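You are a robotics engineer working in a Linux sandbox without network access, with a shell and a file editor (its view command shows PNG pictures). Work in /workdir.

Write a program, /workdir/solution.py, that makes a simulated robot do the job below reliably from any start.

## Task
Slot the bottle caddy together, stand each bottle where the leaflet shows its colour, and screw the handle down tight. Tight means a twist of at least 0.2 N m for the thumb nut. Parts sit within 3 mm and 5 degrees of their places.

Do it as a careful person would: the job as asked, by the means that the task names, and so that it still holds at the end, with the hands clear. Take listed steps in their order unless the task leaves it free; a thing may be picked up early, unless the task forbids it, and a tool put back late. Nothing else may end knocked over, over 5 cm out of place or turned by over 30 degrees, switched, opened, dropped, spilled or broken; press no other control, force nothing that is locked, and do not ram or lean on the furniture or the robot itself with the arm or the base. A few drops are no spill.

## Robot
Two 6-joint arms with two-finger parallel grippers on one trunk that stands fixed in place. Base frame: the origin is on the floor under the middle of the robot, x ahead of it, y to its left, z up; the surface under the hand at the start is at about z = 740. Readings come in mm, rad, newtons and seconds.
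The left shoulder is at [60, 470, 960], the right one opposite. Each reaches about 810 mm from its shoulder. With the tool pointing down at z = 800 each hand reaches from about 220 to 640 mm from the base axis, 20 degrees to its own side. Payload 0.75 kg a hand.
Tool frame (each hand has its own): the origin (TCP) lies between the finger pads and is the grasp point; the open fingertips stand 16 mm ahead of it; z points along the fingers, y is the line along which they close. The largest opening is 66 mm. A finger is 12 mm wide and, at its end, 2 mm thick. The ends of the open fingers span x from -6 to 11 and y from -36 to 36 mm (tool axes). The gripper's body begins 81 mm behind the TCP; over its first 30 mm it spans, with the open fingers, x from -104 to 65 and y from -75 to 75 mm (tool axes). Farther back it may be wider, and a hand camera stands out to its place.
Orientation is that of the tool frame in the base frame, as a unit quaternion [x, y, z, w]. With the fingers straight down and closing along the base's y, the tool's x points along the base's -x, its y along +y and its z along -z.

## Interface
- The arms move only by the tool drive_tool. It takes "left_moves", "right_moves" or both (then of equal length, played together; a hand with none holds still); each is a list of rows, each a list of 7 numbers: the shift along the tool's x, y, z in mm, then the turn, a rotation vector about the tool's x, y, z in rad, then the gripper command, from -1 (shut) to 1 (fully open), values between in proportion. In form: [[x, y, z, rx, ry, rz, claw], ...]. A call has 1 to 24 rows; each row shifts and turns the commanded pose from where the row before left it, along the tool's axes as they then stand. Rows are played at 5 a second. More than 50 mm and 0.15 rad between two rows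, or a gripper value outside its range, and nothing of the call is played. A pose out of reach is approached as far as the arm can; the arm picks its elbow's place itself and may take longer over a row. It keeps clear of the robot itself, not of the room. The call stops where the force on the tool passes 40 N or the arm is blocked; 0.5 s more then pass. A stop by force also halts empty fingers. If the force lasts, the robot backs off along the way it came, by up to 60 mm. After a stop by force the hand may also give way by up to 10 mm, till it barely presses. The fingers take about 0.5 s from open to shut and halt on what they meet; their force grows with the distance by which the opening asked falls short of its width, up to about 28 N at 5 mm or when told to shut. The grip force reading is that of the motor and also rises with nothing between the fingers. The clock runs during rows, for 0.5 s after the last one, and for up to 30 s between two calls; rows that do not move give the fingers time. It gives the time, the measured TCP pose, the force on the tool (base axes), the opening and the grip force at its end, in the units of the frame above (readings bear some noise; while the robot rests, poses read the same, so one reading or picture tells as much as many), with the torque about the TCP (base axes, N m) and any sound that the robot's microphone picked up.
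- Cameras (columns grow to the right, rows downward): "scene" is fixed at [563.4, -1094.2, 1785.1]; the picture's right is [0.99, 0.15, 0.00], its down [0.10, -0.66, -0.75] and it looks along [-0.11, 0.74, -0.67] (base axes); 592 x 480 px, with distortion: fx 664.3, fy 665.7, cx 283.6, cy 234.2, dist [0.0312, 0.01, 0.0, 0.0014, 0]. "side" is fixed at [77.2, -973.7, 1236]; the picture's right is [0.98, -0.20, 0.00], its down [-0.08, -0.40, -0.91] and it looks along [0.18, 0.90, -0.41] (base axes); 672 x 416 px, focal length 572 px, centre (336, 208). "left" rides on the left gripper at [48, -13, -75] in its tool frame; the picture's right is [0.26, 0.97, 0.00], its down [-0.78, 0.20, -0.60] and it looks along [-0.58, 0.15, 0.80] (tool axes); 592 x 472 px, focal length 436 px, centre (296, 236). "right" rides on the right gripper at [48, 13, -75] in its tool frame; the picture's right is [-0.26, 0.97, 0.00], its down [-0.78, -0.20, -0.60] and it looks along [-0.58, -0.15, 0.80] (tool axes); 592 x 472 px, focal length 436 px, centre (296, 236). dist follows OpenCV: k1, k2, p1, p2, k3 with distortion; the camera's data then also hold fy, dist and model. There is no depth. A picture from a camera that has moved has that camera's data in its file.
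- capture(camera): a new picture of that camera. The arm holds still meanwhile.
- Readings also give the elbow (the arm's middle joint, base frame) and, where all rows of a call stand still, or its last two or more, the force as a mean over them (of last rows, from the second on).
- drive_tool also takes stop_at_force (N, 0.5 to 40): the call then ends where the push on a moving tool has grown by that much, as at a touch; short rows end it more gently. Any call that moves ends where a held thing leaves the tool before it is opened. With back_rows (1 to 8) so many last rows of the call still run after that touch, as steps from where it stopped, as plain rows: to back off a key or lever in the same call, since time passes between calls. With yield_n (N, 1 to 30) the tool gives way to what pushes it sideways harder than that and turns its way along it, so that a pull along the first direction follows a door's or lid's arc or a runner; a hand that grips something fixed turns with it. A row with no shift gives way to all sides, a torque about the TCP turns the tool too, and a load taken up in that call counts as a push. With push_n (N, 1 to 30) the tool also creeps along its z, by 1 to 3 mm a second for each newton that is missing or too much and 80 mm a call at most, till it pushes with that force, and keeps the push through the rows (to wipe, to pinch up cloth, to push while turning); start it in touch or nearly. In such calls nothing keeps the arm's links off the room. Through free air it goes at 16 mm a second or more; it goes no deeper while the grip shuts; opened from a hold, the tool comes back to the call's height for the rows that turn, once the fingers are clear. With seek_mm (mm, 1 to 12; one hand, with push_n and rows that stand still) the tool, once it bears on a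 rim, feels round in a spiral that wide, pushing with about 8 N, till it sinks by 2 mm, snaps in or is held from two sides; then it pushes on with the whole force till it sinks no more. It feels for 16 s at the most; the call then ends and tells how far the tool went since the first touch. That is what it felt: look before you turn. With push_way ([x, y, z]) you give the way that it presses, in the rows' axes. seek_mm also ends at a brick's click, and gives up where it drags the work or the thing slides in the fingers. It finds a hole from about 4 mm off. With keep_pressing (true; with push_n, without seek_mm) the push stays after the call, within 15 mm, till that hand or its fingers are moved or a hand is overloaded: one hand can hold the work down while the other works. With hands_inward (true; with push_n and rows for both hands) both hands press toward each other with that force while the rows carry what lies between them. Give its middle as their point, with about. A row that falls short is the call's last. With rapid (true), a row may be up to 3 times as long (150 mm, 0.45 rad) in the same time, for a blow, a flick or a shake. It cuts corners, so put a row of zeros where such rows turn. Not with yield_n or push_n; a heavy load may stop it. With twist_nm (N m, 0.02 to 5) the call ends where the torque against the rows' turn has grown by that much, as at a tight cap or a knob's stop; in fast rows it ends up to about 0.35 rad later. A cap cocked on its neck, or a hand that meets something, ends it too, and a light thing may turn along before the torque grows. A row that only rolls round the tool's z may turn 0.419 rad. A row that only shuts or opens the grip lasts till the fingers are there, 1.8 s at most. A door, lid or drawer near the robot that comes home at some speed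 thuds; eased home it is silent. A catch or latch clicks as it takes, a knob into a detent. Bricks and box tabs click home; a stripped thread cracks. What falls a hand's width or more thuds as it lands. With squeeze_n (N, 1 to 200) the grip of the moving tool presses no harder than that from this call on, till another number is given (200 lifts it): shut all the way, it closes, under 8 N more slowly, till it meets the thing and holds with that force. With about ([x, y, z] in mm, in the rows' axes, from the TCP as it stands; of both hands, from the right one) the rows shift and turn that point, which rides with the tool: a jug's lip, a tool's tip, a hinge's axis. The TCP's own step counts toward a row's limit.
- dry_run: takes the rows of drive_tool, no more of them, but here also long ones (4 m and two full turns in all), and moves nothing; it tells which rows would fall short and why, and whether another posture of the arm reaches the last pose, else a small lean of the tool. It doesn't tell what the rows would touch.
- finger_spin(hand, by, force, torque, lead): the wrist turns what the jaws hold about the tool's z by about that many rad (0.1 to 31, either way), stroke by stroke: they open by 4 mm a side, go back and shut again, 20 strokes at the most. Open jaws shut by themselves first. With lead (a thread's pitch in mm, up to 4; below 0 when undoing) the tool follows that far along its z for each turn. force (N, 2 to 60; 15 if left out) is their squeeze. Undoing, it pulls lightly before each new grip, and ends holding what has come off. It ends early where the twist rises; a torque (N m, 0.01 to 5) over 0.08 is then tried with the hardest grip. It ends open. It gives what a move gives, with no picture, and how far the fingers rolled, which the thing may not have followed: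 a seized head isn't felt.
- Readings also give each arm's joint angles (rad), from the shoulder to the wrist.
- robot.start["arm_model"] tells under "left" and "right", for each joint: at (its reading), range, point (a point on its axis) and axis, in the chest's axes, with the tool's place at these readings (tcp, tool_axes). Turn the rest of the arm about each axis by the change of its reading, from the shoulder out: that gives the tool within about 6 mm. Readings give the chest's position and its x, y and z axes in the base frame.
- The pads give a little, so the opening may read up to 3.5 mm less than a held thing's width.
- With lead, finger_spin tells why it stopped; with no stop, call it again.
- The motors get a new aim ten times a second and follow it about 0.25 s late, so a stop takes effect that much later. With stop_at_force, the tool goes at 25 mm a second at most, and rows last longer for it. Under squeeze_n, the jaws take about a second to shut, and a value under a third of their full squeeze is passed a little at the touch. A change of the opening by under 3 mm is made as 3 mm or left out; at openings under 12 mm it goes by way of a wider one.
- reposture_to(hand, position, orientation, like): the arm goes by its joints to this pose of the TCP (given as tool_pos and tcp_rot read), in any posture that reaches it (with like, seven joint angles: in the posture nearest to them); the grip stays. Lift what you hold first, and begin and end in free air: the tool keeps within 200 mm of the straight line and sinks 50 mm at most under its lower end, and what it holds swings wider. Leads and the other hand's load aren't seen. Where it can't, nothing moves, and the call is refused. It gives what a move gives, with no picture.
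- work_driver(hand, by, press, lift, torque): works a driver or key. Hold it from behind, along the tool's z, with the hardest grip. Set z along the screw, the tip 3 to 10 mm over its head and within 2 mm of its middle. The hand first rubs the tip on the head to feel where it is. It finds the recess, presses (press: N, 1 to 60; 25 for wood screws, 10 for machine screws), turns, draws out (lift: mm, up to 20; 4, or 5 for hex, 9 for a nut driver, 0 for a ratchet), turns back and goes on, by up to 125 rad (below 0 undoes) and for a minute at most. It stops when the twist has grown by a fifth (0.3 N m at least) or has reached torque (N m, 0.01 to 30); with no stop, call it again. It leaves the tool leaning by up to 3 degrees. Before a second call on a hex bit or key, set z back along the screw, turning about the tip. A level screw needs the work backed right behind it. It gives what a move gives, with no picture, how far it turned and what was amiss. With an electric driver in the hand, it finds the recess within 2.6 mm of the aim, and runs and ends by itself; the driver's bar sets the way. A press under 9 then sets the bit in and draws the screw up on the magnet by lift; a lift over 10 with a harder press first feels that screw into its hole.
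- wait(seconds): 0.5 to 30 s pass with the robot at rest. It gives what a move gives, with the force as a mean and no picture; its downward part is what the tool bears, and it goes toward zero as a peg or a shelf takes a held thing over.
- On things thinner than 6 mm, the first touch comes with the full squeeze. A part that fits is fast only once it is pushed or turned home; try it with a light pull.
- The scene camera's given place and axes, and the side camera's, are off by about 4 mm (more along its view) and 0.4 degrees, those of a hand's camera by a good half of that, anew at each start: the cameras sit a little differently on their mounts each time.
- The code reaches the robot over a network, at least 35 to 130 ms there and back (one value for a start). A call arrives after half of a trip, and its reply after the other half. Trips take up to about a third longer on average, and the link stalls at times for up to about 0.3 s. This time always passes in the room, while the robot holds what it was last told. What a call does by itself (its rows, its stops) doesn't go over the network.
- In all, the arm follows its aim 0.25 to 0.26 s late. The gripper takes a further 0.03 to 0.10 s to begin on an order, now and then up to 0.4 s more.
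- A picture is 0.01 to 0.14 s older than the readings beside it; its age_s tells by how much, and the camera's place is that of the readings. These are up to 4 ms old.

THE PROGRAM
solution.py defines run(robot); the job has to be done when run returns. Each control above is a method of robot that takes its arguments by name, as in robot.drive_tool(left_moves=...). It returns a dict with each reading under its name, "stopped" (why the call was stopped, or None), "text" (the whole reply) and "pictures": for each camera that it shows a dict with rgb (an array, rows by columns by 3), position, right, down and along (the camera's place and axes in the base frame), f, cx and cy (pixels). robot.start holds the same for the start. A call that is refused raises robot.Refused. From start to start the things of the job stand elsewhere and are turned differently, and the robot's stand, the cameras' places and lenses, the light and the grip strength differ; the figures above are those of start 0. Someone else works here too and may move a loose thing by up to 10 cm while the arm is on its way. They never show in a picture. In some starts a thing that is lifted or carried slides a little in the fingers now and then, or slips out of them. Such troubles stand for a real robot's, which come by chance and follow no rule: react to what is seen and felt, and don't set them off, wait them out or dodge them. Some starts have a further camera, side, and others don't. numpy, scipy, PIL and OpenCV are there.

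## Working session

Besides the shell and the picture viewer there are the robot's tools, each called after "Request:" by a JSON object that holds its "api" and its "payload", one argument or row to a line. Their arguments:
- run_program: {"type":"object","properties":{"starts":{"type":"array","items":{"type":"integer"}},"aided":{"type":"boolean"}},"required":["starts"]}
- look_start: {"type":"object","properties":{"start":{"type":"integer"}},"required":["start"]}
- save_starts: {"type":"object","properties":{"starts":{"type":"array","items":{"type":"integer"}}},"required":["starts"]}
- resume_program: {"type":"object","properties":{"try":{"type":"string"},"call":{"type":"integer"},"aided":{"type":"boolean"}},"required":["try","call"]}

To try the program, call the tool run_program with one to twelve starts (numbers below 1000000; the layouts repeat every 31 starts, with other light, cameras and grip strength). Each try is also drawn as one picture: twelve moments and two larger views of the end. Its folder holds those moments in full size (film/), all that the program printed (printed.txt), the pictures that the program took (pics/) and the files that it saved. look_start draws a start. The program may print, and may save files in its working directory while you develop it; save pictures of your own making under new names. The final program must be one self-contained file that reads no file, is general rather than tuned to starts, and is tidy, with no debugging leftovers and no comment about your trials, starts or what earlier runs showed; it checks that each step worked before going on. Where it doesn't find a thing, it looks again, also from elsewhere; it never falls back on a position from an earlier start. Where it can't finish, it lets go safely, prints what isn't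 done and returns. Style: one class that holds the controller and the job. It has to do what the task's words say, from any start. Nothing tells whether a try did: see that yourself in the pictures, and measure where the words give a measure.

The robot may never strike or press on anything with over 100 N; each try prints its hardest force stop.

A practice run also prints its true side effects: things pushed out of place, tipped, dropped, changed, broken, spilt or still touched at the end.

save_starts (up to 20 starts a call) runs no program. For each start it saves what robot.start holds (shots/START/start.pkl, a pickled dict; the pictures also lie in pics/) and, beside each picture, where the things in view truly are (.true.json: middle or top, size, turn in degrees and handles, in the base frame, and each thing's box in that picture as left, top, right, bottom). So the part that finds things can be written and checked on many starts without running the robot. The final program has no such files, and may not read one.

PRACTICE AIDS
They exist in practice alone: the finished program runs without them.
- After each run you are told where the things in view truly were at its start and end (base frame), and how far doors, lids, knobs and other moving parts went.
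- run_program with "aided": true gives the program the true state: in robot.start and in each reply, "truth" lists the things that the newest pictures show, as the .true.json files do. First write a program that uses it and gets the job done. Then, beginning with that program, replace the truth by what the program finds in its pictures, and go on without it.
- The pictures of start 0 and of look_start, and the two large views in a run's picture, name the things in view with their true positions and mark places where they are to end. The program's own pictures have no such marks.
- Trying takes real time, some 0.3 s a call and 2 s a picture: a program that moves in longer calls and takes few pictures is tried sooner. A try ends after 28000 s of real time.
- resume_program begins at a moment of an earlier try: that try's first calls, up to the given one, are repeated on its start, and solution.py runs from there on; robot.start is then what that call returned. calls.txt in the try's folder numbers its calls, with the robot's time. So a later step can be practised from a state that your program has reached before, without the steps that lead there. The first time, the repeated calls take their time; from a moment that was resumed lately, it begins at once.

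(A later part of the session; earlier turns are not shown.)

```bash
cd /workdir; cat src/d_filter.py
```

```text
# ---------------------------------------------------------------- grips and reach

def handling(width, opening, weight, pinch, depth, shifts, leans, lift, entry, stops, back=55):
    """How a kind of thing is handled.

    The fingers come from back along their axis, and meet it at the height pinch, depth ahead of the TCP.
    It leaves its place by lift, and comes to its seat from entry above. Each stop on the way down has a
    height and the error that is allowed there: sideways, but in height at the last.
    """
    return SimpleNamespace(**locals())


HANDLING = {
    "middle": handling(6, 22, 0.5, 45, 5, (0, -15, 15), (10, 20, 30), 75, 190, {162: 3, 143: 3, 73: 2, 53: 4, 0: 2.5}),
    "side": handling(6, 22, 0.5, 45, 5, (0, -15, 15), (10, 20, 30, 40), 75, 120, {96: 3, 76: 2, 53: 4, 0: 2.5}),
    "cross": handling(6, 22, 0.5, 45, 5, (-42, -34, -26, 26, 34, 42), (15, 23, 30, 38), 75, 85,
                      {70: 2, 50: 2.5, 20: 4, 0: 2.5}),
    **{kind: handling(29, 48, 3.7, 141, 0, (0,), (15, 25, 33, 45), 35, 155, {72: 3.5, 35: 4, 7: 1.6, 0: 2.5})
       for kind in BOTTLES},
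    "handle": handling(24, 62, 0.5, 7.5, 11, (0, -25, 25, -50, 50), (10, 20, 30, 40), 35, 45, {29: 1.5, 14: 4, 0: 2.5}),
    "nut": handling(26, 48, 0.4, 9.5, 9.5, (0,), (15, 30, 45), 35, 30, {7: 0.8, 0: 1.3}),
    "frame": handling(12, 44, 0, 125, 0, (0,), (10, 20, 30, 40), 0, 0, {}, 105),
}
RETREAT, ELBOW_ROOM = 35, 60
# The shoulder can't raise a full bottle much farther out than this.
LOADED_REACH = 610


@cache
def grips(kind):
    """Tool poses in a thing's frame with their costs, and the turns that leave the thing as it is.

    Rough grips reach farther but only serve to move a thing on the table: those askew, or leaning too far.
    """
    how, tools = HANDLING[kind], []
    angles = list(product(how.shifts, np.r_[0, how.leans, np.negative(how.leans)], [0]))
    if kind == "handle":
        angles += product([0], (-43, -33, 33, 43), (-38, -22, 22, 38))
    for shift, lean, skew in angles:
        tool = (pose(shift, 0, how.pinch) @ pointing(skew * DEG, lean * DEG)
                @ pose(-4.5 * abs(np.sin(lean * DEG)), 0, -how.depth))
        tools.append(raised(tool, max(0, 2.5 - carry(tool, finger_shape(1).corners)[:, 2].min())))
    turns = np.array([pose(yaw=yaw * DEG) for yaw in range(0, 360, 15 if kind in ROUND else 180)])
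    return SimpleNamespace(tools=np.array(tools), costs=np.square(np.divide(angles, (40, 22, 16))).sum(1), turns=turns,
                           rough=(np.abs(angles) > (np.inf, 0 if kind == "nut" else 40, 0)).any(1))


def strain(root, wrists):
    """What the stretch of an arm costs with its wrist at some places."""
    stretch = norm(wrists - root[:3, 3], axis=-1)
    return ((stretch - 540).clip(0) / 30) ** 2 + 3 * (stretch - 594).clip(0)


def overload(root, kind, places, setting):
    """What it costs to take a bottle from some far poses, or to set it down there."""
    excess = (outreach(root, places) - LOADED_REACH).clip(0) * (kind in BOTTLES)
    return (excess / 12) ** 2 if setting else excess / 30


def efforts(root, kind, places, rise, setting):
    """The strain of holding a thing at each of some poses and higher by rise, with each grip and in each turn."""
    wrists, places = grips(kind).turns @ grips(kind).tools[:, None] @ [0, 0, -HAND, 1], np.reshape(places, (-1, 4, 4))
    wrists = np.einsum("nij,gtj->ngti", places[:, :3], wrists, optimize=True)
    return strain(root, wrists) + strain(root, wrists + rise * UP) + overload(root, kind, places, setting)[:, None, None]


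def lifting(root, kind, tool):
    """The tool poses by which a thing leaves its place; a far bottle is first drawn in, just above the table."""
    excess, lift = outreach(root, tool) - LOADED_REACH, HANDLING[kind].lift
    if kind not in BOTTLES or excess < 10:
        return [raised(tool, lift / 2), raised(tool, lift)]
    inward = excess * unit((root - tool)[:2, 3])
    return [*(pose(*part * inward, 14) @ tool for part in (0.1, 0.4, 0.7, 1)), pose(*inward, lift) @ tool]


def awkwardness(q):
    """What a posture costs for being near the joints' limits."""
    room = np.minimum(q - JOINT_LOW, JOINT_HIGH - q)
    return np.inf if room.min() < 0.01 else (((0.35 - np.delete(room, 2)).clip(0) / 0.15) ** 2).sum() + 0.05 * q[3:] @ q[3:]


def tightness(gap):
    return (max(25 - gap, 0) / 9) ** 2 if gap > 3 else np.inf


def crampedness(kind, at, obstacles):
    """What each grip and turn costs for the room that the open hand has with a thing at a pose."""
    hand = [(finger_shape(side), pose(y=side * HANDLING[kind].opening / 2)) for side in (-1, 1)]
    hand.append((arm_shapes("left")[3], np.eye(4)))
    return np.array([[tightness(clearance([(shape, at @ turn @ grip @ local) for shape, local in hand], obstacles, 25))
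                      for turn in grips(kind).turns] for grip in grips(kind).tools])


def seat_for(kind, parent, local, entry, stops):
    """A place to put a thing, with the cost of each grip there."""
    return SimpleNamespace(kind=kind, parent=parent, local=local, entry=entry, stops=list(stops.items()),
                           costs=grips(kind).costs[:, None], thing=None)


def spot_for(kind, parent, local):
    """A place outside the caddy to put a thing."""
    return seat_for(kind, parent, local, HANDLING[kind].lift, {24: 1.5, 6: 4, 0: 3} if kind in BOARDS else {12: 8, 0: 8})


def level_poses(places, ways):
    """Poses on the table for places and headings given as complex numbers."""
    poses = np.tile(pose(z=TABLE), (len(places), 1, 1))
    poses[:, :2, 3], poses[:, :2, 0] = np.c_[places.real, places.imag], np.c_[ways.real, ways.imag]
    poses[:, :2, 1] = np.c_[-ways.imag, ways.real]
    return poses


def dragged(frames, ends, pulls, steps=12):
    """The poses through which frames slide when their end walls are pulled along; the far feet trail."""
    ways = ends * (frames[:, 0, 0] + 1j * frames[:, 1, 0])
    walls, path = frames[:, 0, 3] + 1j * frames[:, 1, 3] + STUD_X * ways, [frames]
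    for _ in range(steps):
        walls, ways = walls + pulls / steps, 240 * ways + pulls / steps
        ways /= np.abs(ways)
        path.append(level_poses(walls - STUD_X * ways, ends * ways))
    return np.stack(path, 1)


def wall(end):
    return pose(end * STUD_X, yaw=np.pi / 2)


# ---------------------------------------------------------------- the controller

# Where the left hand looks from (x, y, z, heading and lean in degrees), in rounds; the right one mirrors it.
OUTLOOKS = (((230, 500, 1110, 0, -5), (230, 330, 1120, 0, -5), (270, 200, 1100, -35, 0), (200, 120, 1060, 0, -10),
             (430, 230, 1060, -150, -5), (450, 380, 1080, -55, 0), (420, 380, 1060, 0, 20)),
            ((400, 520, 1080, -25, 15), (380, 250, 1080, 10, 15), (350, 150, 1060, -20, 15), (330, 130, 1060, -70, -5),
             (480, 300, 1070, 170, -15), (520, 480, 1070, -120, -10), (330, 450, 1080, -90, -10)))

# The spreads of an arm's errors: joint offsets, joint drift, the camera's place on the hand, the shoulder's place.
ARM_SPREAD = np.array([[0.02, 0.02, 0.025, 0.045, 0.04, 0.045], [0.0014, 0.0016, 0.002, 0.002, 0.0022, 0.002],
                       [2.0, 2.0, 3.5, 0.005, 0.005, 0.005], [3.5, 3.5, 2.5, 0.004, 0.005, 0]])
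IN_MM = np.array([1, 1, 1, 100, 100, 100])
SLOTTED = np.diag(np.square([1.5, 0.6, 0.8, 0.012, 0.006, 0.005]))
GRIPPED = np.diag(np.square([2.0, 0.25, 2.0, 0.008, 0.04, 0.008]))


def upright(kind, shift, turn):
    """The covariance of a thing that stands on its base."""
    return np.diag(np.square([shift, shift, 0.3, 0.002, 0.002, 0 if kind in ROUND else turn]))


def swing(angle):
    """The covariance of a bottle that swings about its cap."""
    gain = adjoint(pose(z=HANDLING["cider"].pinch))[:, 3:5]
    return angle ** 2 * gain @ gain.T


class Caddy:
    """Holds the estimate of the scene, the arm control and the job."""

    def __init__(self, robot):
        self.robot, self.reading = robot, robot.start
        self.rng = np.random.default_rng(1)
        self.covariance = np.diag(np.tile(ARM_SPREAD.ravel(), 2) ** 2)
        self.arms, self.things = {}, []
        for index, hand in enumerate(HANDS):
            q = self.joints(hand)
            mount = inv(forward(shoulder(hand), q)) @ self.camera_reading(robot.start["pictures"][hand])
            self.arms[hand] = SimpleNamespace(
                slot=ARM_SPREAD.size * index, offset=np.zeros(6), drift=np.zeros(6), drift_at=q, eye=mount,
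                root=shoulder(hand), mount=mount, cast=np.zeros(2, np.float32), aim=None, synced=False, came_from=q,
                goal=q, lag=np.zeros(6), stick=np.zeros(6), way=np.zeros(6), claw=1.0, held=None)
        self.frame, self.stand, self.leaflet = (self.add(kind) for kind in ("frame", "stand", "leaflet"))
        for place, kind in enumerate(("side", "side", "middle", "cross", "cross"), -2):
            self.anchor(self.add(kind), self.stand, pose(0, place * STAND_PITCH, STAND_FLOOR), SLOTTED)
        for kind in ("handle", *BOTTLES, *BOTTLES, "nut", "nut"):
            self.add(kind)
        self.cells, self.table, self.venture, self.seats, self.snags = None, None, None, [], []

    # ------------------------------------------------------------ readings and the filter

    def joints(self, hand):
        """The arm's joint angles as read, from both the joints' and the tool's reading."""
        tool = assemble(Rotation.from_quat(self.reading[f"{hand}_tcp_rot"]).as_matrix(), self.reading[f"{hand}_tool_pos"])
        q = np.delete(self.reading[f"{hand}_joint angles"], 2) * JOINT_SIGNS[hand]
        weights = np.array([1, 1, 1, 200, 200, 200])
        gain = weights[:, None] * (inv(adjoint(tool)) @ joint_twists(shoulder(hand), q))
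        return q + np.linalg.solve(gain.T @ gain + 300 ** 2 * np.eye(6),
                                   gain.T @ (weights * step_between(forward(shoulder(hand), q), tool)))

    def width(self, hand):
        return self.reading[f"{hand}_width"]

    @staticmethod
    def camera_reading(picture):
        axes = np.array([picture["right"], picture["down"], picture["along"]]).T
        return assemble(Rotation.from_matrix(axes).as_matrix(), picture["position"])

    def kinship(self, hand, q):
        return np.exp(-norm((q - self.arms[hand].drift_at) * [1, 1, 1, 0.7, 0.7, 0.3]) / 0.8)

    def error(self, hand, q):
        """True less read joint angles: a lasting offset, and a drift that holds only near the last look."""
        arm = self.arms[hand]
        return arm.offset + arm.drift * self.kinship(hand, q)

    def true_joints(self, hand, q=None):
        q = self.joints(hand) if q is None else q
        return q + self.error(hand, q)

    def tool(self, hand, q=None):
        return forward(self.arms[hand].root, self.true_joints(hand, q))

    def parts(self, hand):
        return arm_parts(hand, self.arms[hand].root, self.true_joints(hand), self.width(hand))

    def where(self, thing):
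        if thing.parent is None:
            return thing.local
        return (self.tool(thing.parent) if thing.parent in HANDS else self.where(thing.parent)) @ thing.local

    def known(self, *kinds):
        """The things, of these kinds or of all, whose places are known."""
        return [thing for thing in self.things if (thing.kind in kinds or not kinds)
                and not thing.lost and not getattr(thing.parent, "lost", False)]

    def sway(self, thing, q=None):
        """How the state's errors move a thing, or a hand at the reading q: a twist for each."""
        if thing in HANDS:
            arm, gain = self.arms[thing], np.zeros((6, len(self.covariance)))
            gain[:, arm.slot:arm.slot + 12] = np.tile(joint_twists(arm.root, self.true_joints(thing, q)), 2)
            gain[:, arm.slot + 18:arm.slot + 24] = adjoint(arm.root)
            return gain
        gain = np.zeros((6, len(self.covariance))) if thing.parent is None else self.sway(thing.parent)
        gain[:, thing.slot:thing.slot + 6] = adjoint(self.where(thing))
        return gain

    def drift_to(self, hand, q):
        arm, keep = self.arms[hand], self.kinship(hand, q)
        part = slice(arm.slot + 6, arm.slot + 12)
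        self.covariance[part] *= keep
        self.covariance[:, part] *= keep
        self.covariance[part, part] += np.diag((1 - keep ** 2) * ARM_SPREAD[1] ** 2)
        arm.drift, arm.drift_at = arm.drift * keep, q

    def add(self, kind):
        thing = SimpleNamespace(slot=len(self.covariance), kind=kind, shape=shape_of(kind), parent=None, local=None,
                                lost=True, misses=0, home=None)
        self.covariance = np.pad(self.covariance, (0, 6))
        self.things.append(thing)
        return thing

    def anchor(self, thing, parent, local, spread):
        """Sets what a thing rests on or is held by, its pose there, and how unsure that is."""
        thing.parent, thing.local, thing.lost, thing.misses = parent, local, False, 0
        part = slice(thing.slot, thing.slot + 6)
        self.covariance[part] = self.covariance[:, part] = 0
        self.loosen(thing, spread)

    def loosen(self, thing, spread):
        part = slice(thing.slot, thing.slot + 6)
        self.covariance[part, part] += spread

    def absorb(self, result):
        """Updates the filter with a match; a long step counts for less, as it is only nearly linear."""
        soften = inv(np.eye(6) + result.information @ result.noise * max(1, norm(result.step * IN_MM) / 2.5) ** 3)
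        information, evidence = soften @ result.information, soften @ result.evidence
        reach = self.covariance @ result.gain.T
        kalman = reach @ inv(np.eye(6) + information @ result.gain @ reach)
        change = kalman @ evidence
        self.covariance -= kalman @ information @ reach.T
        self.covariance = (self.covariance + self.covariance.T) / 2
        for arm in self.arms.values():
            offset, drift, eye, root = change[arm.slot:arm.slot + ARM_SPREAD.size].reshape(-1, 6)
            arm.offset, arm.drift = arm.offset + offset, arm.drift + drift
            arm.eye, arm.root = arm.eye @ step_pose(eye), arm.root @ step_pose(root)
        for thing in self.things:
            if thing.local is not None:
                thing.local = thing.local @ step_pose(change[thing.slot:thing.slot + 6])
```

```bash
cd /workdir; cat src/h_job.py
```

```text
    # ------------------------------------------------------------ handling things

    def reparent(self, thing, parent, spread):
        self.anchor(thing, parent, (inv(self.where(parent)) if parent else np.eye(4)) @ self.where(thing), spread)

    def relocate(self, thing, view):
        """Finds a thing that is not where it was thought to be."""
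        thing = self.stand if thing.parent is self.stand else thing
        last, views = self.where(thing), [view]
        if self.face(view.hand, [(thing, last)], distances=(420, 500)):
            views.append(self.snap(view.hand))
        if not self.find(thing, views):
            self.survey()

    def take_hold(self, hand, thing, grip):
        """Shuts the fingers on a thing, with a look at it first. False if it has moved or escaped them."""
        how = HANDLING[thing.kind]
        expected = self.where(thing) @ grip
        self.venture = (hand, expected)
        self.rest(OTHER[hand])
        self.set_claw(hand, how.opening)
        self.travel(hand, expected @ pose(z=-how.back))
        self.loosen(thing, 0.2 * self.play(thing))
        view = self.look(hand)
        if thing not in view.seen:
            self.relocate(thing, view)
            return False
        if norm(step_between(expected, self.where(thing) @ grip) * IN_MM) > 4:
            self.move(hand, self.where(thing) @ grip @ pose(z=13 - how.back))
            self.look(hand)
        if self.move(hand, self.where(thing) @ grip, 10):
            self.set_claw(hand, 0)
            if self.holds(hand, thing):
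                return True
        self.snags.append(self.venture)
        self.let_go(hand, thing.kind)
        return False

    def holds(self, hand, thing):
        return HANDLING[thing.kind].width - 4.5 < self.width(hand) < HANDLING[thing.kind].opening - 4

    def let_go(self, hand, kind):
        """Opens the fingers and lifts them clear."""
        self.arms[hand].held = None
        self.set_claw(hand, HANDLING[kind].opening)
        tool = self.tool(hand)
        self.move(hand, tool @ pose(z=-HANDLING[kind].back) if kind == "frame" else raised(tool, RETREAT), 10)

    def attach(self, hand, thing, grip):
        """Notes that a thing is now held; the pads have centred it, and have squared it unless it is a bottle."""
        free = thing.kind in BOTTLES
        off = step_between(grip, inv(self.where(thing)) @ self.tool(hand)) * [1, 0, 1, free, 1, free]
        self.anchor(thing, hand, inv(grip @ step_pose(off)), upright(thing.kind, 0, 0.6 * grip[0, 1]))
        self.loosen(thing, 0.3 * self.play(thing))
        self.arms[hand].held = thing

    def pick(self, plan):
        hand, arm, thing = plan.hand, self.arms[plan.hand], plan.thing
        if not self.take_hold(hand, thing, plan.grip):
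            return False
        path = lifting(arm.root, thing.kind, self.tool(hand, arm.goal))
        thing.home = spot_for(thing.kind, thing.parent, thing.local)
        thing.home.local = pose(*(path[-1] - self.tool(hand, arm.goal))[:2, 3]) @ thing.local
        self.attach(hand, thing, plan.grip)
        if not self.move(hand, path, 10):
            raise RuntimeError(f"the {hand} arm can't lift the {thing.kind}")
        self.watch(hand, [hand])
        return True

    def check_load(self, hand):
        arm = self.arms[hand]
        if not self.holds(hand, arm.held):
            thing, arm.held = arm.held, None
            self.reparent(thing, None, 0)
            thing.lost = True
            raise RuntimeError(f"the {thing.kind} slipped out of the {hand} hand")

    def misfit(self, thing, at):
        """How far a thing's lower ends lie beside and above those of a pose, at the most."""
        ends = np.outer((-1, 1), (0 if thing.shape.round else thing.shape.high[0], 0, 0))
        misses = [carry(inv(at @ turn) @ self.where(thing), ends) - ends for turn in (np.eye(4), pose(yaw=np.pi))]
        miss = min(misses, key=norm)
        return norm(miss[:, :2], axis=1).max(), miss[:, 2].max()

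    def watch(self, hand, hands):
        """Looks at a held thing, which may have shifted in the fingers, with some hands."""
        self.check_load(hand)
        self.loosen(self.arms[hand].held, 0.1 * self.play(self.arms[hand].held))
        self.loosen(self.frame, upright("frame", 0.3, 0.003) * np.diag([1, 1, 0, 0, 0, 1]))
        for each in hands:
            self.look(each)

    def approach(self, hand, seat):
        """Carries a held thing to above a seat, and gives the turn in which it is to go in."""
        thing = self.arms[hand].held
        for _, turn in self.ways(hand, thing, inv(thing.local), seat, 60, self.tool(hand), 8)[:5]:
            self.venture = (hand, self.where(seat) @ turn @ inv(thing.local))
            if self.try_travel(hand, raised(self.venture[1], seat.entry)):
                return turn
        raise RuntimeError(f"the {hand} arm can't bring the {thing.kind} to its place")

    def lower(self, hand, seat, turn, stops, hands):
        """Takes a held thing down from stop to stop, and back up by one where it catches.

        Each stop is come to from above, also to aim anew, as the joints' friction is then always the same.
        """
        thing, index, aims, at = self.arms[hand].held, 0, 0, turn
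        for _ in range(30):
            height, allowed = stops[index]
            path = [raised(self.where(seat) @ at, height or -3) @ inv(thing.local)]
            if height and (self.tool(hand) - path[0])[2, 3] < 5:
                path.insert(0, raised(path[0], 10))
            if not self.move(hand, path, 7, np.zeros(3)):
                raise RuntimeError(f"the {hand} arm was stopped")
            self.watch(hand, hands)
            beside, above = self.misfit(thing, raised(self.where(seat) @ at, height))
            if index and above > (5.5 if height else allowed):
                index, aims = index - 1, 0
                at = pose(*self.rng.normal(0, 0.3 * stops[index][1], 2)) @ turn
            elif height == 0:
                return
            else:
                self.trim(hand)
                index, aims = (index, aims + 1) if beside > allowed and aims < 4 else (index + 1, 0)
        raise RuntimeError(f"the {thing.kind} does not go into its place")

    def leave(self, hand, seat, turn, hands):
        """Lets go of a thing that rests in a seat, and tells whether it is seen there."""
        thing, at = self.arms[hand].held, self.where(seat) @ turn
        at[:2, 3] = self.where(thing)[:2, 3]
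        self.anchor(thing, None, at, 0)
        self.reparent(thing, seat.parent, 0)
        self.loosen(thing, 0.5 * self.play(thing))
        self.let_go(hand, thing.kind)
        return any([thing in self.look(each).seen for each in hands])

    def deliver(self, hand, seat):
        """Carries a held thing to a seat and leaves it there; where it has to fit, the other hand watches."""
        thing, hands = self.arms[hand].held, [hand]
        turn = self.approach(hand, seat)
        if seat.parent:
            at, root = self.where(seat) @ turn, self.arms[hand].root
            beside = arm_parts(hand, root, inverse(root, at @ inv(thing.local)), self.width(hand))
            sights = [(thing, raised(at, seat.stops[0][0])), (thing, at), (seat.parent, self.where(seat.parent))]
            if self.face(OTHER[hand], sights, beside=beside):
                hands.insert(0, OTHER[hand])
            self.watch(hand, hands)
        self.lower(hand, seat, turn, seat.stops, hands)
        if thing.kind == "nut" and seat.parent:
            return self.screw(hand, seat, turn, hands)
        grip = inv(thing.local)
        seen = self.leave(hand, seat, turn, hands)
        for _ in range(4 if thing.kind in BOTTLES and seat.parent else 0):
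            if not seen or self.misfit(thing, self.where(seat))[0] < 2:
                break
            seen = self.centre(hand, thing, seat, turn, grip, hands)
        return seen

    def centre(self, hand, thing, seat, turn, grip, hands):
        """Moves a bottle to the middle of its cell, lifting it only just."""
        grip = min((grips(thing.kind).turns[:, None] @ grips(thing.kind).tools).reshape(-1, 4, 4), key=lambda tool: stride(tool, grip))
        self.move(hand, self.where(thing) @ grip, 10)
        self.set_claw(hand, 0)
        self.attach(hand, thing, grip)
        self.lower(hand, seat, turn, seat.stops[-2:], [])
        return self.leave(hand, seat, turn, hands)

    def screw(self, hand, seat, turn, hands):
        raise RuntimeError("screw")

    def park(self, thing, seats, keep_out=()):
        """Moves a thing to a free place on the table; a bottle that bars the way to it goes first."""
        for _ in range(4):
            plan, spot = self.choose_spot(thing, seats, keep_out)
            if plan is None:
                near = {norm(self.where(other)[:2, 3] - self.where(thing)[:2, 3]): other
                        for other in self.loose(*BOTTLES) if other is not thing}
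                if thing.kind in BOTTLES or min(near, default=np.inf) > 150:
                    break
                around = (thing.shape, self.where(thing), 70)
                self.park(near[min(near)], self.open_seats(near[min(near)].kind), [*keep_out, around])
            elif self.pick(plan):
                self.deliver(plan.hand, spot)
                return
        raise RuntimeError(f"can't move the {thing.kind} aside")

    def open_seats(self, kind):
        return [seat for seat in self.seats if seat.kind == kind and seat.thing is None]

    def in_the_way(self, frames):
        """The zone that the frame needs on its way through some poses and at the last, and the things in it."""
        zone = [(shape_of("berth"), at, 25) for at in frames[:-1]] + [(shape_of("berth"), frames[-1], ELBOW_ROOM + 10)]
        gaps = [(thing, self.berth_gaps([thing], frames)) for thing in self.loose(*BOTTLES) + self.loose("handle", "nut")]
        return zone, [thing for thing, gap in gaps if gap.min() < min(gap[0] - 3, 25) or gap[-1] < ELBOW_ROOM]

    def drag(self, hand, grip, path):
        """Pulls the frame along by one wall, then looks where it has got to."""
        if not self.take_hold(hand, self.frame, grip):
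            return
        arm, tools = self.arms[hand], self.where(self.frame) @ inv(path[0]) @ path @ grip
        self.follow(hand, [inverse(arm.root, tool) for tool in tools], 4 * unit((tools[-1] - tools[0])[:3, 3]))
        arm.goal, arm.way = self.joints(hand), np.zeros(6)
        self.follow(hand, [self.true_joints(hand)], np.zeros(3))
        at = self.tool(hand) @ inv(grip)
        self.anchor(self.frame, None, pose(*at[:2, 3], TABLE, heading(at)), upright("frame", 8, 0.08))
        self.let_go(hand, "frame")
        self.look(hand)
        if self.face(hand, [(self.frame, self.where(self.frame))], distances=(340, 420)):
            view = self.look(hand)
            if self.frame not in view.seen:
                self.relocate(self.frame, view)

    def make_workplace(self):
        """Brings the frame to where the arms reach all of its seats, and clears the table round it."""
        for _ in range(6):
            for drags in self.drag_plans()[:25]:
                zone, things = self.in_the_way(np.vstack([path[::2] for _, path in drags]))
                hold = self.choose_drag(*drags[0], things)
                if hold:
                    for thing in things:
                        self.park(thing, self.open_seats(thing.kind), zone)
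                    self.drag(*hold, drags[0][1])
                    break
            else:
                break
        zone, things = self.in_the_way(self.where(self.frame)[None])
        for thing in things:
            if thing.kind in BOTTLES:
                self.park(thing, self.open_seats(thing.kind), zone)

    def fill(self, seat):
        """One attempt to get a part into a seat, by way of the table where that is much easier."""
        things = self.loose(seat.kind)
        plan = self.choose(things, seat)
        if seat.kind not in BOARDS:
            thing = plan.thing if plan else min(things, key=lambda thing: norm((self.where(thing) - self.where(seat))[:2, 3]))
            least = self.ease(seat.kind, self.where(seat), seat).min()
            if plan is None or (plan.cost > least + 11 and not thing.home):
                self.park(thing, [seat], [(shape_of("berth"), self.where(self.frame), 45)])
                return
        if plan is None:
            raise RuntimeError(f"no hand can take a {seat.kind} board to its place")
        if self.pick(plan) and self.deliver(plan.hand, seat):
            beside, above = self.misfit(plan.thing, self.where(seat))
            if beside < 2.5 and above < 2:
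                seat.thing = plan.thing

    def work(self):
        self.survey()
        self.seats = self.make_seats()
        self.make_workplace()
        for kind in HANDLING:
            for _ in range(10):
                seats = self.open_seats(kind)
                if seats:
                    self.fill(max(seats, key=lambda seat: self.where(seat)[0, 3]))
            if self.open_seats(kind):
                raise RuntimeError(f"the {kind} is not in its place")
        for hand in HANDS:
            self.rest(hand)


def run(robot):
    Caddy(robot).work()
```

```bash
cd /workdir; cat src/c_vision.py
```

```text
# ---------------------------------------------------------------- matching shapes to pictures

# Each paint's hue, the spread of that, and its least and most saturation, with the table taken as grey.
PAINTS = {"wood": (-0.98, 0.07, 0.27, 0.62), "brown": (-0.91, 0.12, 0.35, 1.0), "green": (-2.5, 0.35, 0.22, 0.55),
          "brass": (-1.23, 0.08, 0.5, 1.1), "red": (-0.08, 0.12, 0.5, 1.5), "yellow": (-1.43, 0.06, 0.55, 1.5),
          "blue": (2.05, 0.18, 0.35, 1.1), "cider": (-2.18, 0.16, 0.5, 1.5), "bitter": (-0.58, 0.2, 0.28, 1.1),
          "ginger": (-1.25, 0.07, 0.6, 1.1)}
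HUES, SATURATIONS, BINS = np.linspace(-np.pi, np.pi, 600), np.linspace(-2.4, 1.2, 100), 8


def project(view, points):
    return points[..., :2] / np.maximum(points[..., 2:], 1) * view.focal + view.centre


def lookup(image, pixels, layer=0):
    """Values at the nearest pixels; the border stands in for all that lies beyond it."""
    rows, columns = image.shape[-2:]
    column, row = (np.clip(pixels[..., k] + 0.5, 0, size - 1).astype(np.int32) for k, size in enumerate((columns, rows)))
    return image.take((row + layer * rows) * columns + column)


def finger_mask(view, mount, width):
    """The pixels that the hand's own fingers cover, and the picture's border."""
    rows, columns = view.size
    grid = np.stack(np.meshgrid(np.arange(2, columns, 4), np.arange(2, rows, 4)), -1)
    rays = np.c_[(grid.reshape(-1, 2) - view.centre) / view.focal, np.ones(grid.size // 2)] * 200
    covered = False
    for side in (-1, 1):
        eye = pose(y=-side * width / 2) @ mount
        covered = covered | hides(finger_shape(side), carry(eye, rays), eye[:3, 3], 0.9)
    mask = cv2.resize(covered.reshape(grid.shape[:2]).astype(np.uint8), (columns, rows), interpolation=cv2.INTER_NEAREST)
    mask[:4] = mask[-4:] = mask[:, :4] = mask[:, -4:] = 1
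    return mask > 0


def develop(view, rgb):
    """Adds to a view its tones, colours, and the quarter pixels to the nearest edge of each direction."""
    view.tone = cv2.GaussianBlur(np.sqrt(rgb.astype(np.float32) + 4) * 16, (0, 0), 0.7)
    smooth = cv2.GaussianBlur(view.tone, (0, 0), 0.8)
    dx, dy = cv2.Sobel(smooth, -1, 1, 0) / 8, cv2.Sobel(smooth, -1, 0, 1) / 8
    xx, yy, xy = (dx * dx).sum(2), (dy * dy).sum(2), (dx * dy).sum(2)
    angle, strength = np.arctan2(2 * xy, xx - yy) / 2, np.sqrt((xx + yy + np.hypot(xx - yy, 2 * xy)) / 2)
    view.faint = max(1.2, 2.5 * float(np.median(strength)))
    slopes = [(50 * strength * part(angle)).astype(np.int16) for part in (np.cos, np.sin)]
    edges = cv2.Canny(*slopes, 50 * view.faint, 100 * view.faint, L2gradient=True) > 0
    blanks = [~edges | (np.abs(wrap(angle - k * np.pi / BINS, np.pi)) > 0.33) for k in range(BINS)]
    view.distance = np.array([cv2.convertScaleAbs(cv2.distanceTransform(blank.astype(np.uint8), cv2.DIST_L2, 3), alpha=4)
                              for blank in blanks])
    logs = np.log(cv2.GaussianBlur(rgb.astype(np.float32), (0, 0), 1.0) + 4)
    view.chroma, view.lit = (logs[..., ::2] - logs[..., 1:2]).astype(np.float16), np.abs(logs[..., 1] - 4.7) < 0.7


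def table_cast(views):
    """The chroma that the grey table has in one camera's pictures."""
    chroma = np.vstack([view.chroma[~view.mask & view.lit][::20] for view in views])
    cast, chroma = np.zeros(2), chroma.astype(float)
    for radius in (0.3, 0.15, 0.08, 0.05, 0.04):
        cast = np.median(chroma[norm(chroma - cast, axis=1) < radius], 0)
    return cast


def tint(view, cast):
    """Gives each pixel its place in the tables of likeness."""
    red, blue = np.moveaxis(view.chroma - cast, 2, 0)
    hue, saturation = np.searchsorted(HUES[1:], np.arctan2(blue, red)), np.log(np.hypot(red, blue) + 1e-3)
    view.colour = (hue * len(SATURATIONS) + np.searchsorted(SATURATIONS[1:], saturation)).astype(np.uint16)


@cache
def likeness(paint):
    """How much each colour looks like a paint, from 0 to 1."""
    hue, spread, pale, deep = PAINTS[paint]
    off = (SATURATIONS - SATURATIONS.clip(np.log(pale), np.log(deep))) / 0.2
    return np.exp(-0.5 * (off ** 2 + ((wrap(HUES[:, None] - hue) / spread) ** 2 - 1.5).clip(0))).ravel()


def in_sight(view, points, at, blockers):
    """Which points of a thing at a pose (camera frame, as are the blockers') the view can show."""
    points = carry(at, points)
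    seen = (points[:, 2] > 20) & ~lookup(view.mask, project(view, points))
    for shape, other, margin in blockers:
        if seen.any():
            back = inv(other)
            seen[seen] = ~hides(shape, carry(back, points[seen]), back[:3, 3], margin)
    return seen


def edge_samples(view, shape, at, blockers):
    """The visible points of a shape's edges, each with the normal of its plane through the eye."""
    eye = inv(at)[:3, 3]
    points, normals = [shape.points], [unit(np.cross(shape.ways, shape.points - eye))]
    x, y, radius, z, slope = shape.outline.T
    cosine = (radius + slope * (z - eye[2])) / np.hypot(eye[0] - x, eye[1] - y)
    for side in (-1, 1):
        angle = np.arctan2(eye[1] - y, eye[0] - x) + side * np.arccos(np.clip(cosine, -1, 1))
        grazed = np.abs(cosine) < 0.97
        points.append(np.c_[x + radius * np.cos(angle), y + radius * np.sin(angle), z][grazed])
        normals.append(unit(np.c_[np.cos(angle), np.sin(angle), slope])[grazed])
    points, normals = np.vstack(points), np.vstack(normals)
    seen = in_sight(view, points, at, [*blockers, (shape, at, -0.08)])
    return points[seen], normals[seen]


def in_picture(view, points, normals, at):
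    """Pixels and picture normals of edge samples, and how a step of the thing moves them along those."""
    placed, across = carry(at, points), (normals @ at[:3, :3].T)[:, :2]
    gain = view.focal / (np.maximum(placed[:, 2], 1) * (norm(across, axis=1) + 1e-6))
    return project(view, placed), unit(across), np.c_[normals, np.cross(points, normals)] * gain[:, None]


def nearest_edges(view, pixels, across, span):
    """The offset along each normal to the best edge within span, and the trust it deserves."""
    offsets = np.arange(-span - 1, span + 1.1, 0.5)
    profile = 0
    for shift in (-2, 0, 2):
        at = pixels[:, None] + across[:, None] * offsets[:, None] + shift * (across[:, None, ::-1] * [1, -1])
        profile = profile + cv2.remap(view.tone, at.astype(np.float32), None, cv2.INTER_LINEAR,
                                      borderMode=cv2.BORDER_REPLICATE) / 3
    slope, offsets = norm(profile[:, 2:] - profile[:, :-2], axis=2), offsets[1:-1]
    peak = (slope[:, 1:-1] > slope[:, :-2]) & (slope[:, 1:-1] >= slope[:, 2:])
    merit = peak * np.minimum(slope[:, 1:-1], 8 * view.faint) * np.exp(-0.5 * (offsets[1:-1] / (0.6 * span)) ** 2)
    row, best = np.arange(len(pixels)), merit.argmax(1) + 1
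    before, top, after = (slope[row, best + k] for k in (-1, 0, 1))
    offset = offsets[best] + 0.5 * np.clip(0.5 * (before - after) / (before - 2 * top + after - 1e-6), -1, 1)
    return offset, np.clip((top / view.faint - 1) / 1.5, 0, 1) * (merit.max(1) > 0)


def moved_pixels(view, points, at, steps):
    """The pixels of some points after each of many steps from a pose."""
    moves = np.concatenate([at[:3, :3] @ Rotation.from_rotvec(steps[:, 3:]).as_matrix(), carry(at, steps[:, :3])[..., None]], 2)
    x, y, z = moves.swapaxes(0, 1).astype(np.float32) @ np.c_[points, np.ones(len(points))].T.astype(np.float32)
    scale = np.float32(view.focal) / np.maximum(z, 1)
    return np.moveaxis([x * scale + np.float32(view.centre[0]), y * scale + np.float32(view.centre[1])], 0, -1)


def paint_scores(view, paints, at, steps):
    """How well the colours fit after each step: the mean over the paints that are in sight."""
    scores = []
    for name, points in paints:
        pixels = moved_pixels(view, points, at, steps)
        free = ~lookup(view.mask, pixels)
        doubt = 1 + 0.1 * len(points)
        scores.append(((likeness(name)[lookup(view.colour, pixels)] * free).sum(1) + 0.3 * doubt) / (free.sum(1) + doubt))
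    return np.mean(scores, 0) if scores else np.full(len(steps), 0.6)


def rough_steps(view, points, normals, paints, at, spread, rng):
    """A few steps from the expected pose, as far as its spread allows, that bring it onto edges."""
    some = rng.permutation(len(points))[:140]
    _, across, gain = in_picture(view, points[some], normals[some], at)
    bins = np.round(np.arctan2(across[:, 1], across[:, 0]) * BINS / np.pi).astype(np.int32) % BINS
    root = np.linalg.cholesky(spread)
    power, axes = np.linalg.eigh((gain @ root).T @ (gain @ root) / len(some))
    power, root = np.maximum(power, 0), root @ axes
    if power.sum() < 0.5:
        return [np.zeros(6)]
    scale = np.clip(np.sqrt(power.max()) / 3, 1.5, 8)
    cloud = rng.normal(size=(int(min(12000, 60 * np.sqrt(1 + 4 * power / scale ** 2).prod())), 6)) * 1.3
    while True:
        steps = cloud @ root.T
        closeness = (1 / (1 + (np.arange(256) / 4 / scale) ** 2)).astype(np.float32)
        score = (closeness[lookup(view.distance, moved_pixels(view, points[some], at, steps), bins)].mean(1)
                 + 0.5 * paint_scores(view, paints, at, steps) - 0.004 * (cloud ** 2).sum(1))
        best = []
        for candidate in cloud[np.argsort(-score)[:300]]:
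            if len(best) < 12 and all(power @ (candidate - kept) ** 2 > scale ** 2 for kept in best):
                best.append(candidate)
        if scale < 1.1:
            return [root @ candidate for candidate in best[:3]]
        scatter = rng.normal(size=(90, len(best), 6)) * 0.5 / np.sqrt(1 + power / scale ** 2)
        cloud, scale = np.vstack([best, (best + scatter).reshape(-1, 6)]), scale * 0.7


def model_noise(points):
    """The covariance of a match's error that comes from the shape being a little off at these points."""
    gain, extent = adjoint(pose(*points.mean(0))), norm(points.std(0))
    return gain @ np.diag(np.repeat([0.15, max(0.0012, 0.2 / extent)], 3) ** 2) @ gain.T


def refine(view, sampler, at, spread, step):
    """Draws a pose onto the edges near it. Gives the step, what the picture says of it, and the fit."""
    prior = inv(spread)
    for span in (3, 2.5, 2, 2):
        if span != 2.5:
            points, normals = sampler(at @ step_pose(step))
        if len(points) < 12:
            return None
        pixels, across, _ = in_picture(view, points, normals, at @ step_pose(step))
        offset, trust = nearest_edges(view, pixels, across, span)
        found = pixels + across * offset[:, None]
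        blur = np.hypot(1, 0.25 * view.focal / carry(at @ step_pose(step), points)[:, 2])
        for _ in range(3):
            pixels, _, gain = in_picture(view, points, normals, at @ step_pose(step))
            miss, gain = ((found - pixels) * across).sum(1) / blur, gain / blur[:, None]
            weight = trust / (1 + (miss / (0.3 * span)) ** 2)
            information, pull = gain.T @ (gain * weight[:, None]), gain.T @ (weight * miss)
            evidence = pull + information @ step
            step = np.linalg.solve(information + prior, evidence)
    return SimpleNamespace(step=step, information=information, evidence=evidence, fit=weight.mean(), count=len(points),
                           surprise=step @ prior @ step, noise=model_noise(points), pixels=pixels, weight=weight)


def match(view, shape, at, spread, blockers, rng, sampler=None):
    """The best match of a shape near a pose in the camera's frame, or None if it is out of sight."""
    sampler = sampler or (lambda placed: edge_samples(view, shape, placed, blockers))
    spread = spread + np.diag([1e-4] * 3 + [1e-8] * 3)
    points, normals = sampler(at)
    if len(points) < 16:
        return None
    paints = [(name, probes[in_sight(view, probes, at, blockers)]) for name, probes in shape.paints]
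    paints = [(name, probes) for name, probes in paints if len(probes) > 2]
    results = [refine(view, sampler, at, spread, step)
               for step in rough_steps(view, points, normals, paints, at, spread, rng)]
    results = [result for result in results if result]
    for result in results:
        result.colour = paint_scores(view, paints, at, result.step[None])[0]
        result.merit = result.fit + 0.5 * result.colour - 0.004 * result.surprise
    return max(results, key=lambda result: result.merit, default=None)


def on_level(view, camera, pixels, heights):
    """Where the rays through some pixels meet given heights."""
    rays = np.c_[(pixels - view.centre) / view.focal, np.ones(len(pixels))] @ camera[:3, :3].T
    return camera[:3, 3] + rays * ((heights - camera[2, 3]) / np.minimum(rays[:, 2], -0.01))[:, None]


def unclaimed(view, camera, scenery):
    """A view with all that is already known masked out."""
    mask = np.zeros(view.size, np.uint8)
    for shape, at, _ in scenery:
        for hull in shape.hulls:
            corners = carry(inv(camera) @ at, hull)
            if corners[:, 2].min() > 10:
                cv2.fillConvexPoly(mask, cv2.convexHull(project(view, corners).astype(np.int32)), 1)
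    return SimpleNamespace(**{**vars(view), "mask": view.mask | (cv2.dilate(mask, np.ones((7, 7))) > 0)})


def guesses(view, camera, shape, rng, count=3000):
    """A few upright poses on the table at which a shape's colours fit the picture, each with a score."""
    paint, probes = shape.paints[0]
    pixels = np.argwhere((likeness(paint) > 0.5)[view.colour] & ~view.mask)[:, ::-1]
    if len(pixels) < 20:
        return []
    probes, steps = rng.choice(probes, count), np.zeros((count, 6))
    steps[:, 5] = 0 if shape.round else rng.uniform(-np.pi, np.pi, count)
    steps[:, :3] = (on_level(view, camera, rng.choice(pixels, count), TABLE + probes[:, 2])
                    - Rotation.from_rotvec(steps[:, 3:]).apply(probes))
    steps = steps[(np.abs(steps[:, :2] - [490, 0]) < [320, 680]).all(1)]
    scores = paint_scores(view, shape.paints, inv(camera), steps)
    if len(shape.halo):
        scores -= 0.6 * paint_scores(view, [(paint, shape.halo)], inv(camera), steps)
    found = []
    while len(found) < 4 and scores.max(initial=0) > 0.35:
        best = steps[scores.argmax()]
        found.append((scores.max(), step_pose(best)))
        scores[np.hypot(norm((steps - best)[:, :2], axis=1), 120 * wrap(steps[:, 5] - best[5], np.pi)) < 40] = 0
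    return found


def leaflet_dots(view, camera):
    """The leaflet's pose and the paints of the six caps in its view from above, if they show."""
    paints, centres = [], []
    for paint in BOTTLES.values():
        _, _, stats, middles = cv2.connectedComponentsWithStats((likeness(paint) > 0.4)[view.colour].astype(np.uint8))
        dots = (stats[:, 4] > 20) & (stats[:, 4] < 900) & (stats[:, 4] > 0.5 * stats[:, 2] * stats[:, 3])
        paints, centres = paints + [paint] * dots.sum(), centres + list(middles[dots])
    centres = np.reshape(centres, (-1, 2))
    for left, right in permutations(on_level(view, camera, centres, TABLE + DOTS[0, 2]), 2):
        if abs(norm(left - right) - norm(DOTS[0] - DOTS[2])) < 6 and left[1] > right[1]:
            at = pose(*(left + right) / 2, np.arctan2(right[0] - left[0], left[1] - right[1])) @ pose(*-DOTS[1])
            pixels = project(view, carry(inv(camera) @ at, DOTS))
            gaps = norm(pixels[:, None] - centres, axis=2)
            shown = [paints[index] for index in gaps.argmin(1)]
            if gaps.min(1).max() < 0.2 * norm(pixels[0] - pixels[1]) and all(shown.count(p) == 2 for p in shown):
                return at, shown
    return None
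```

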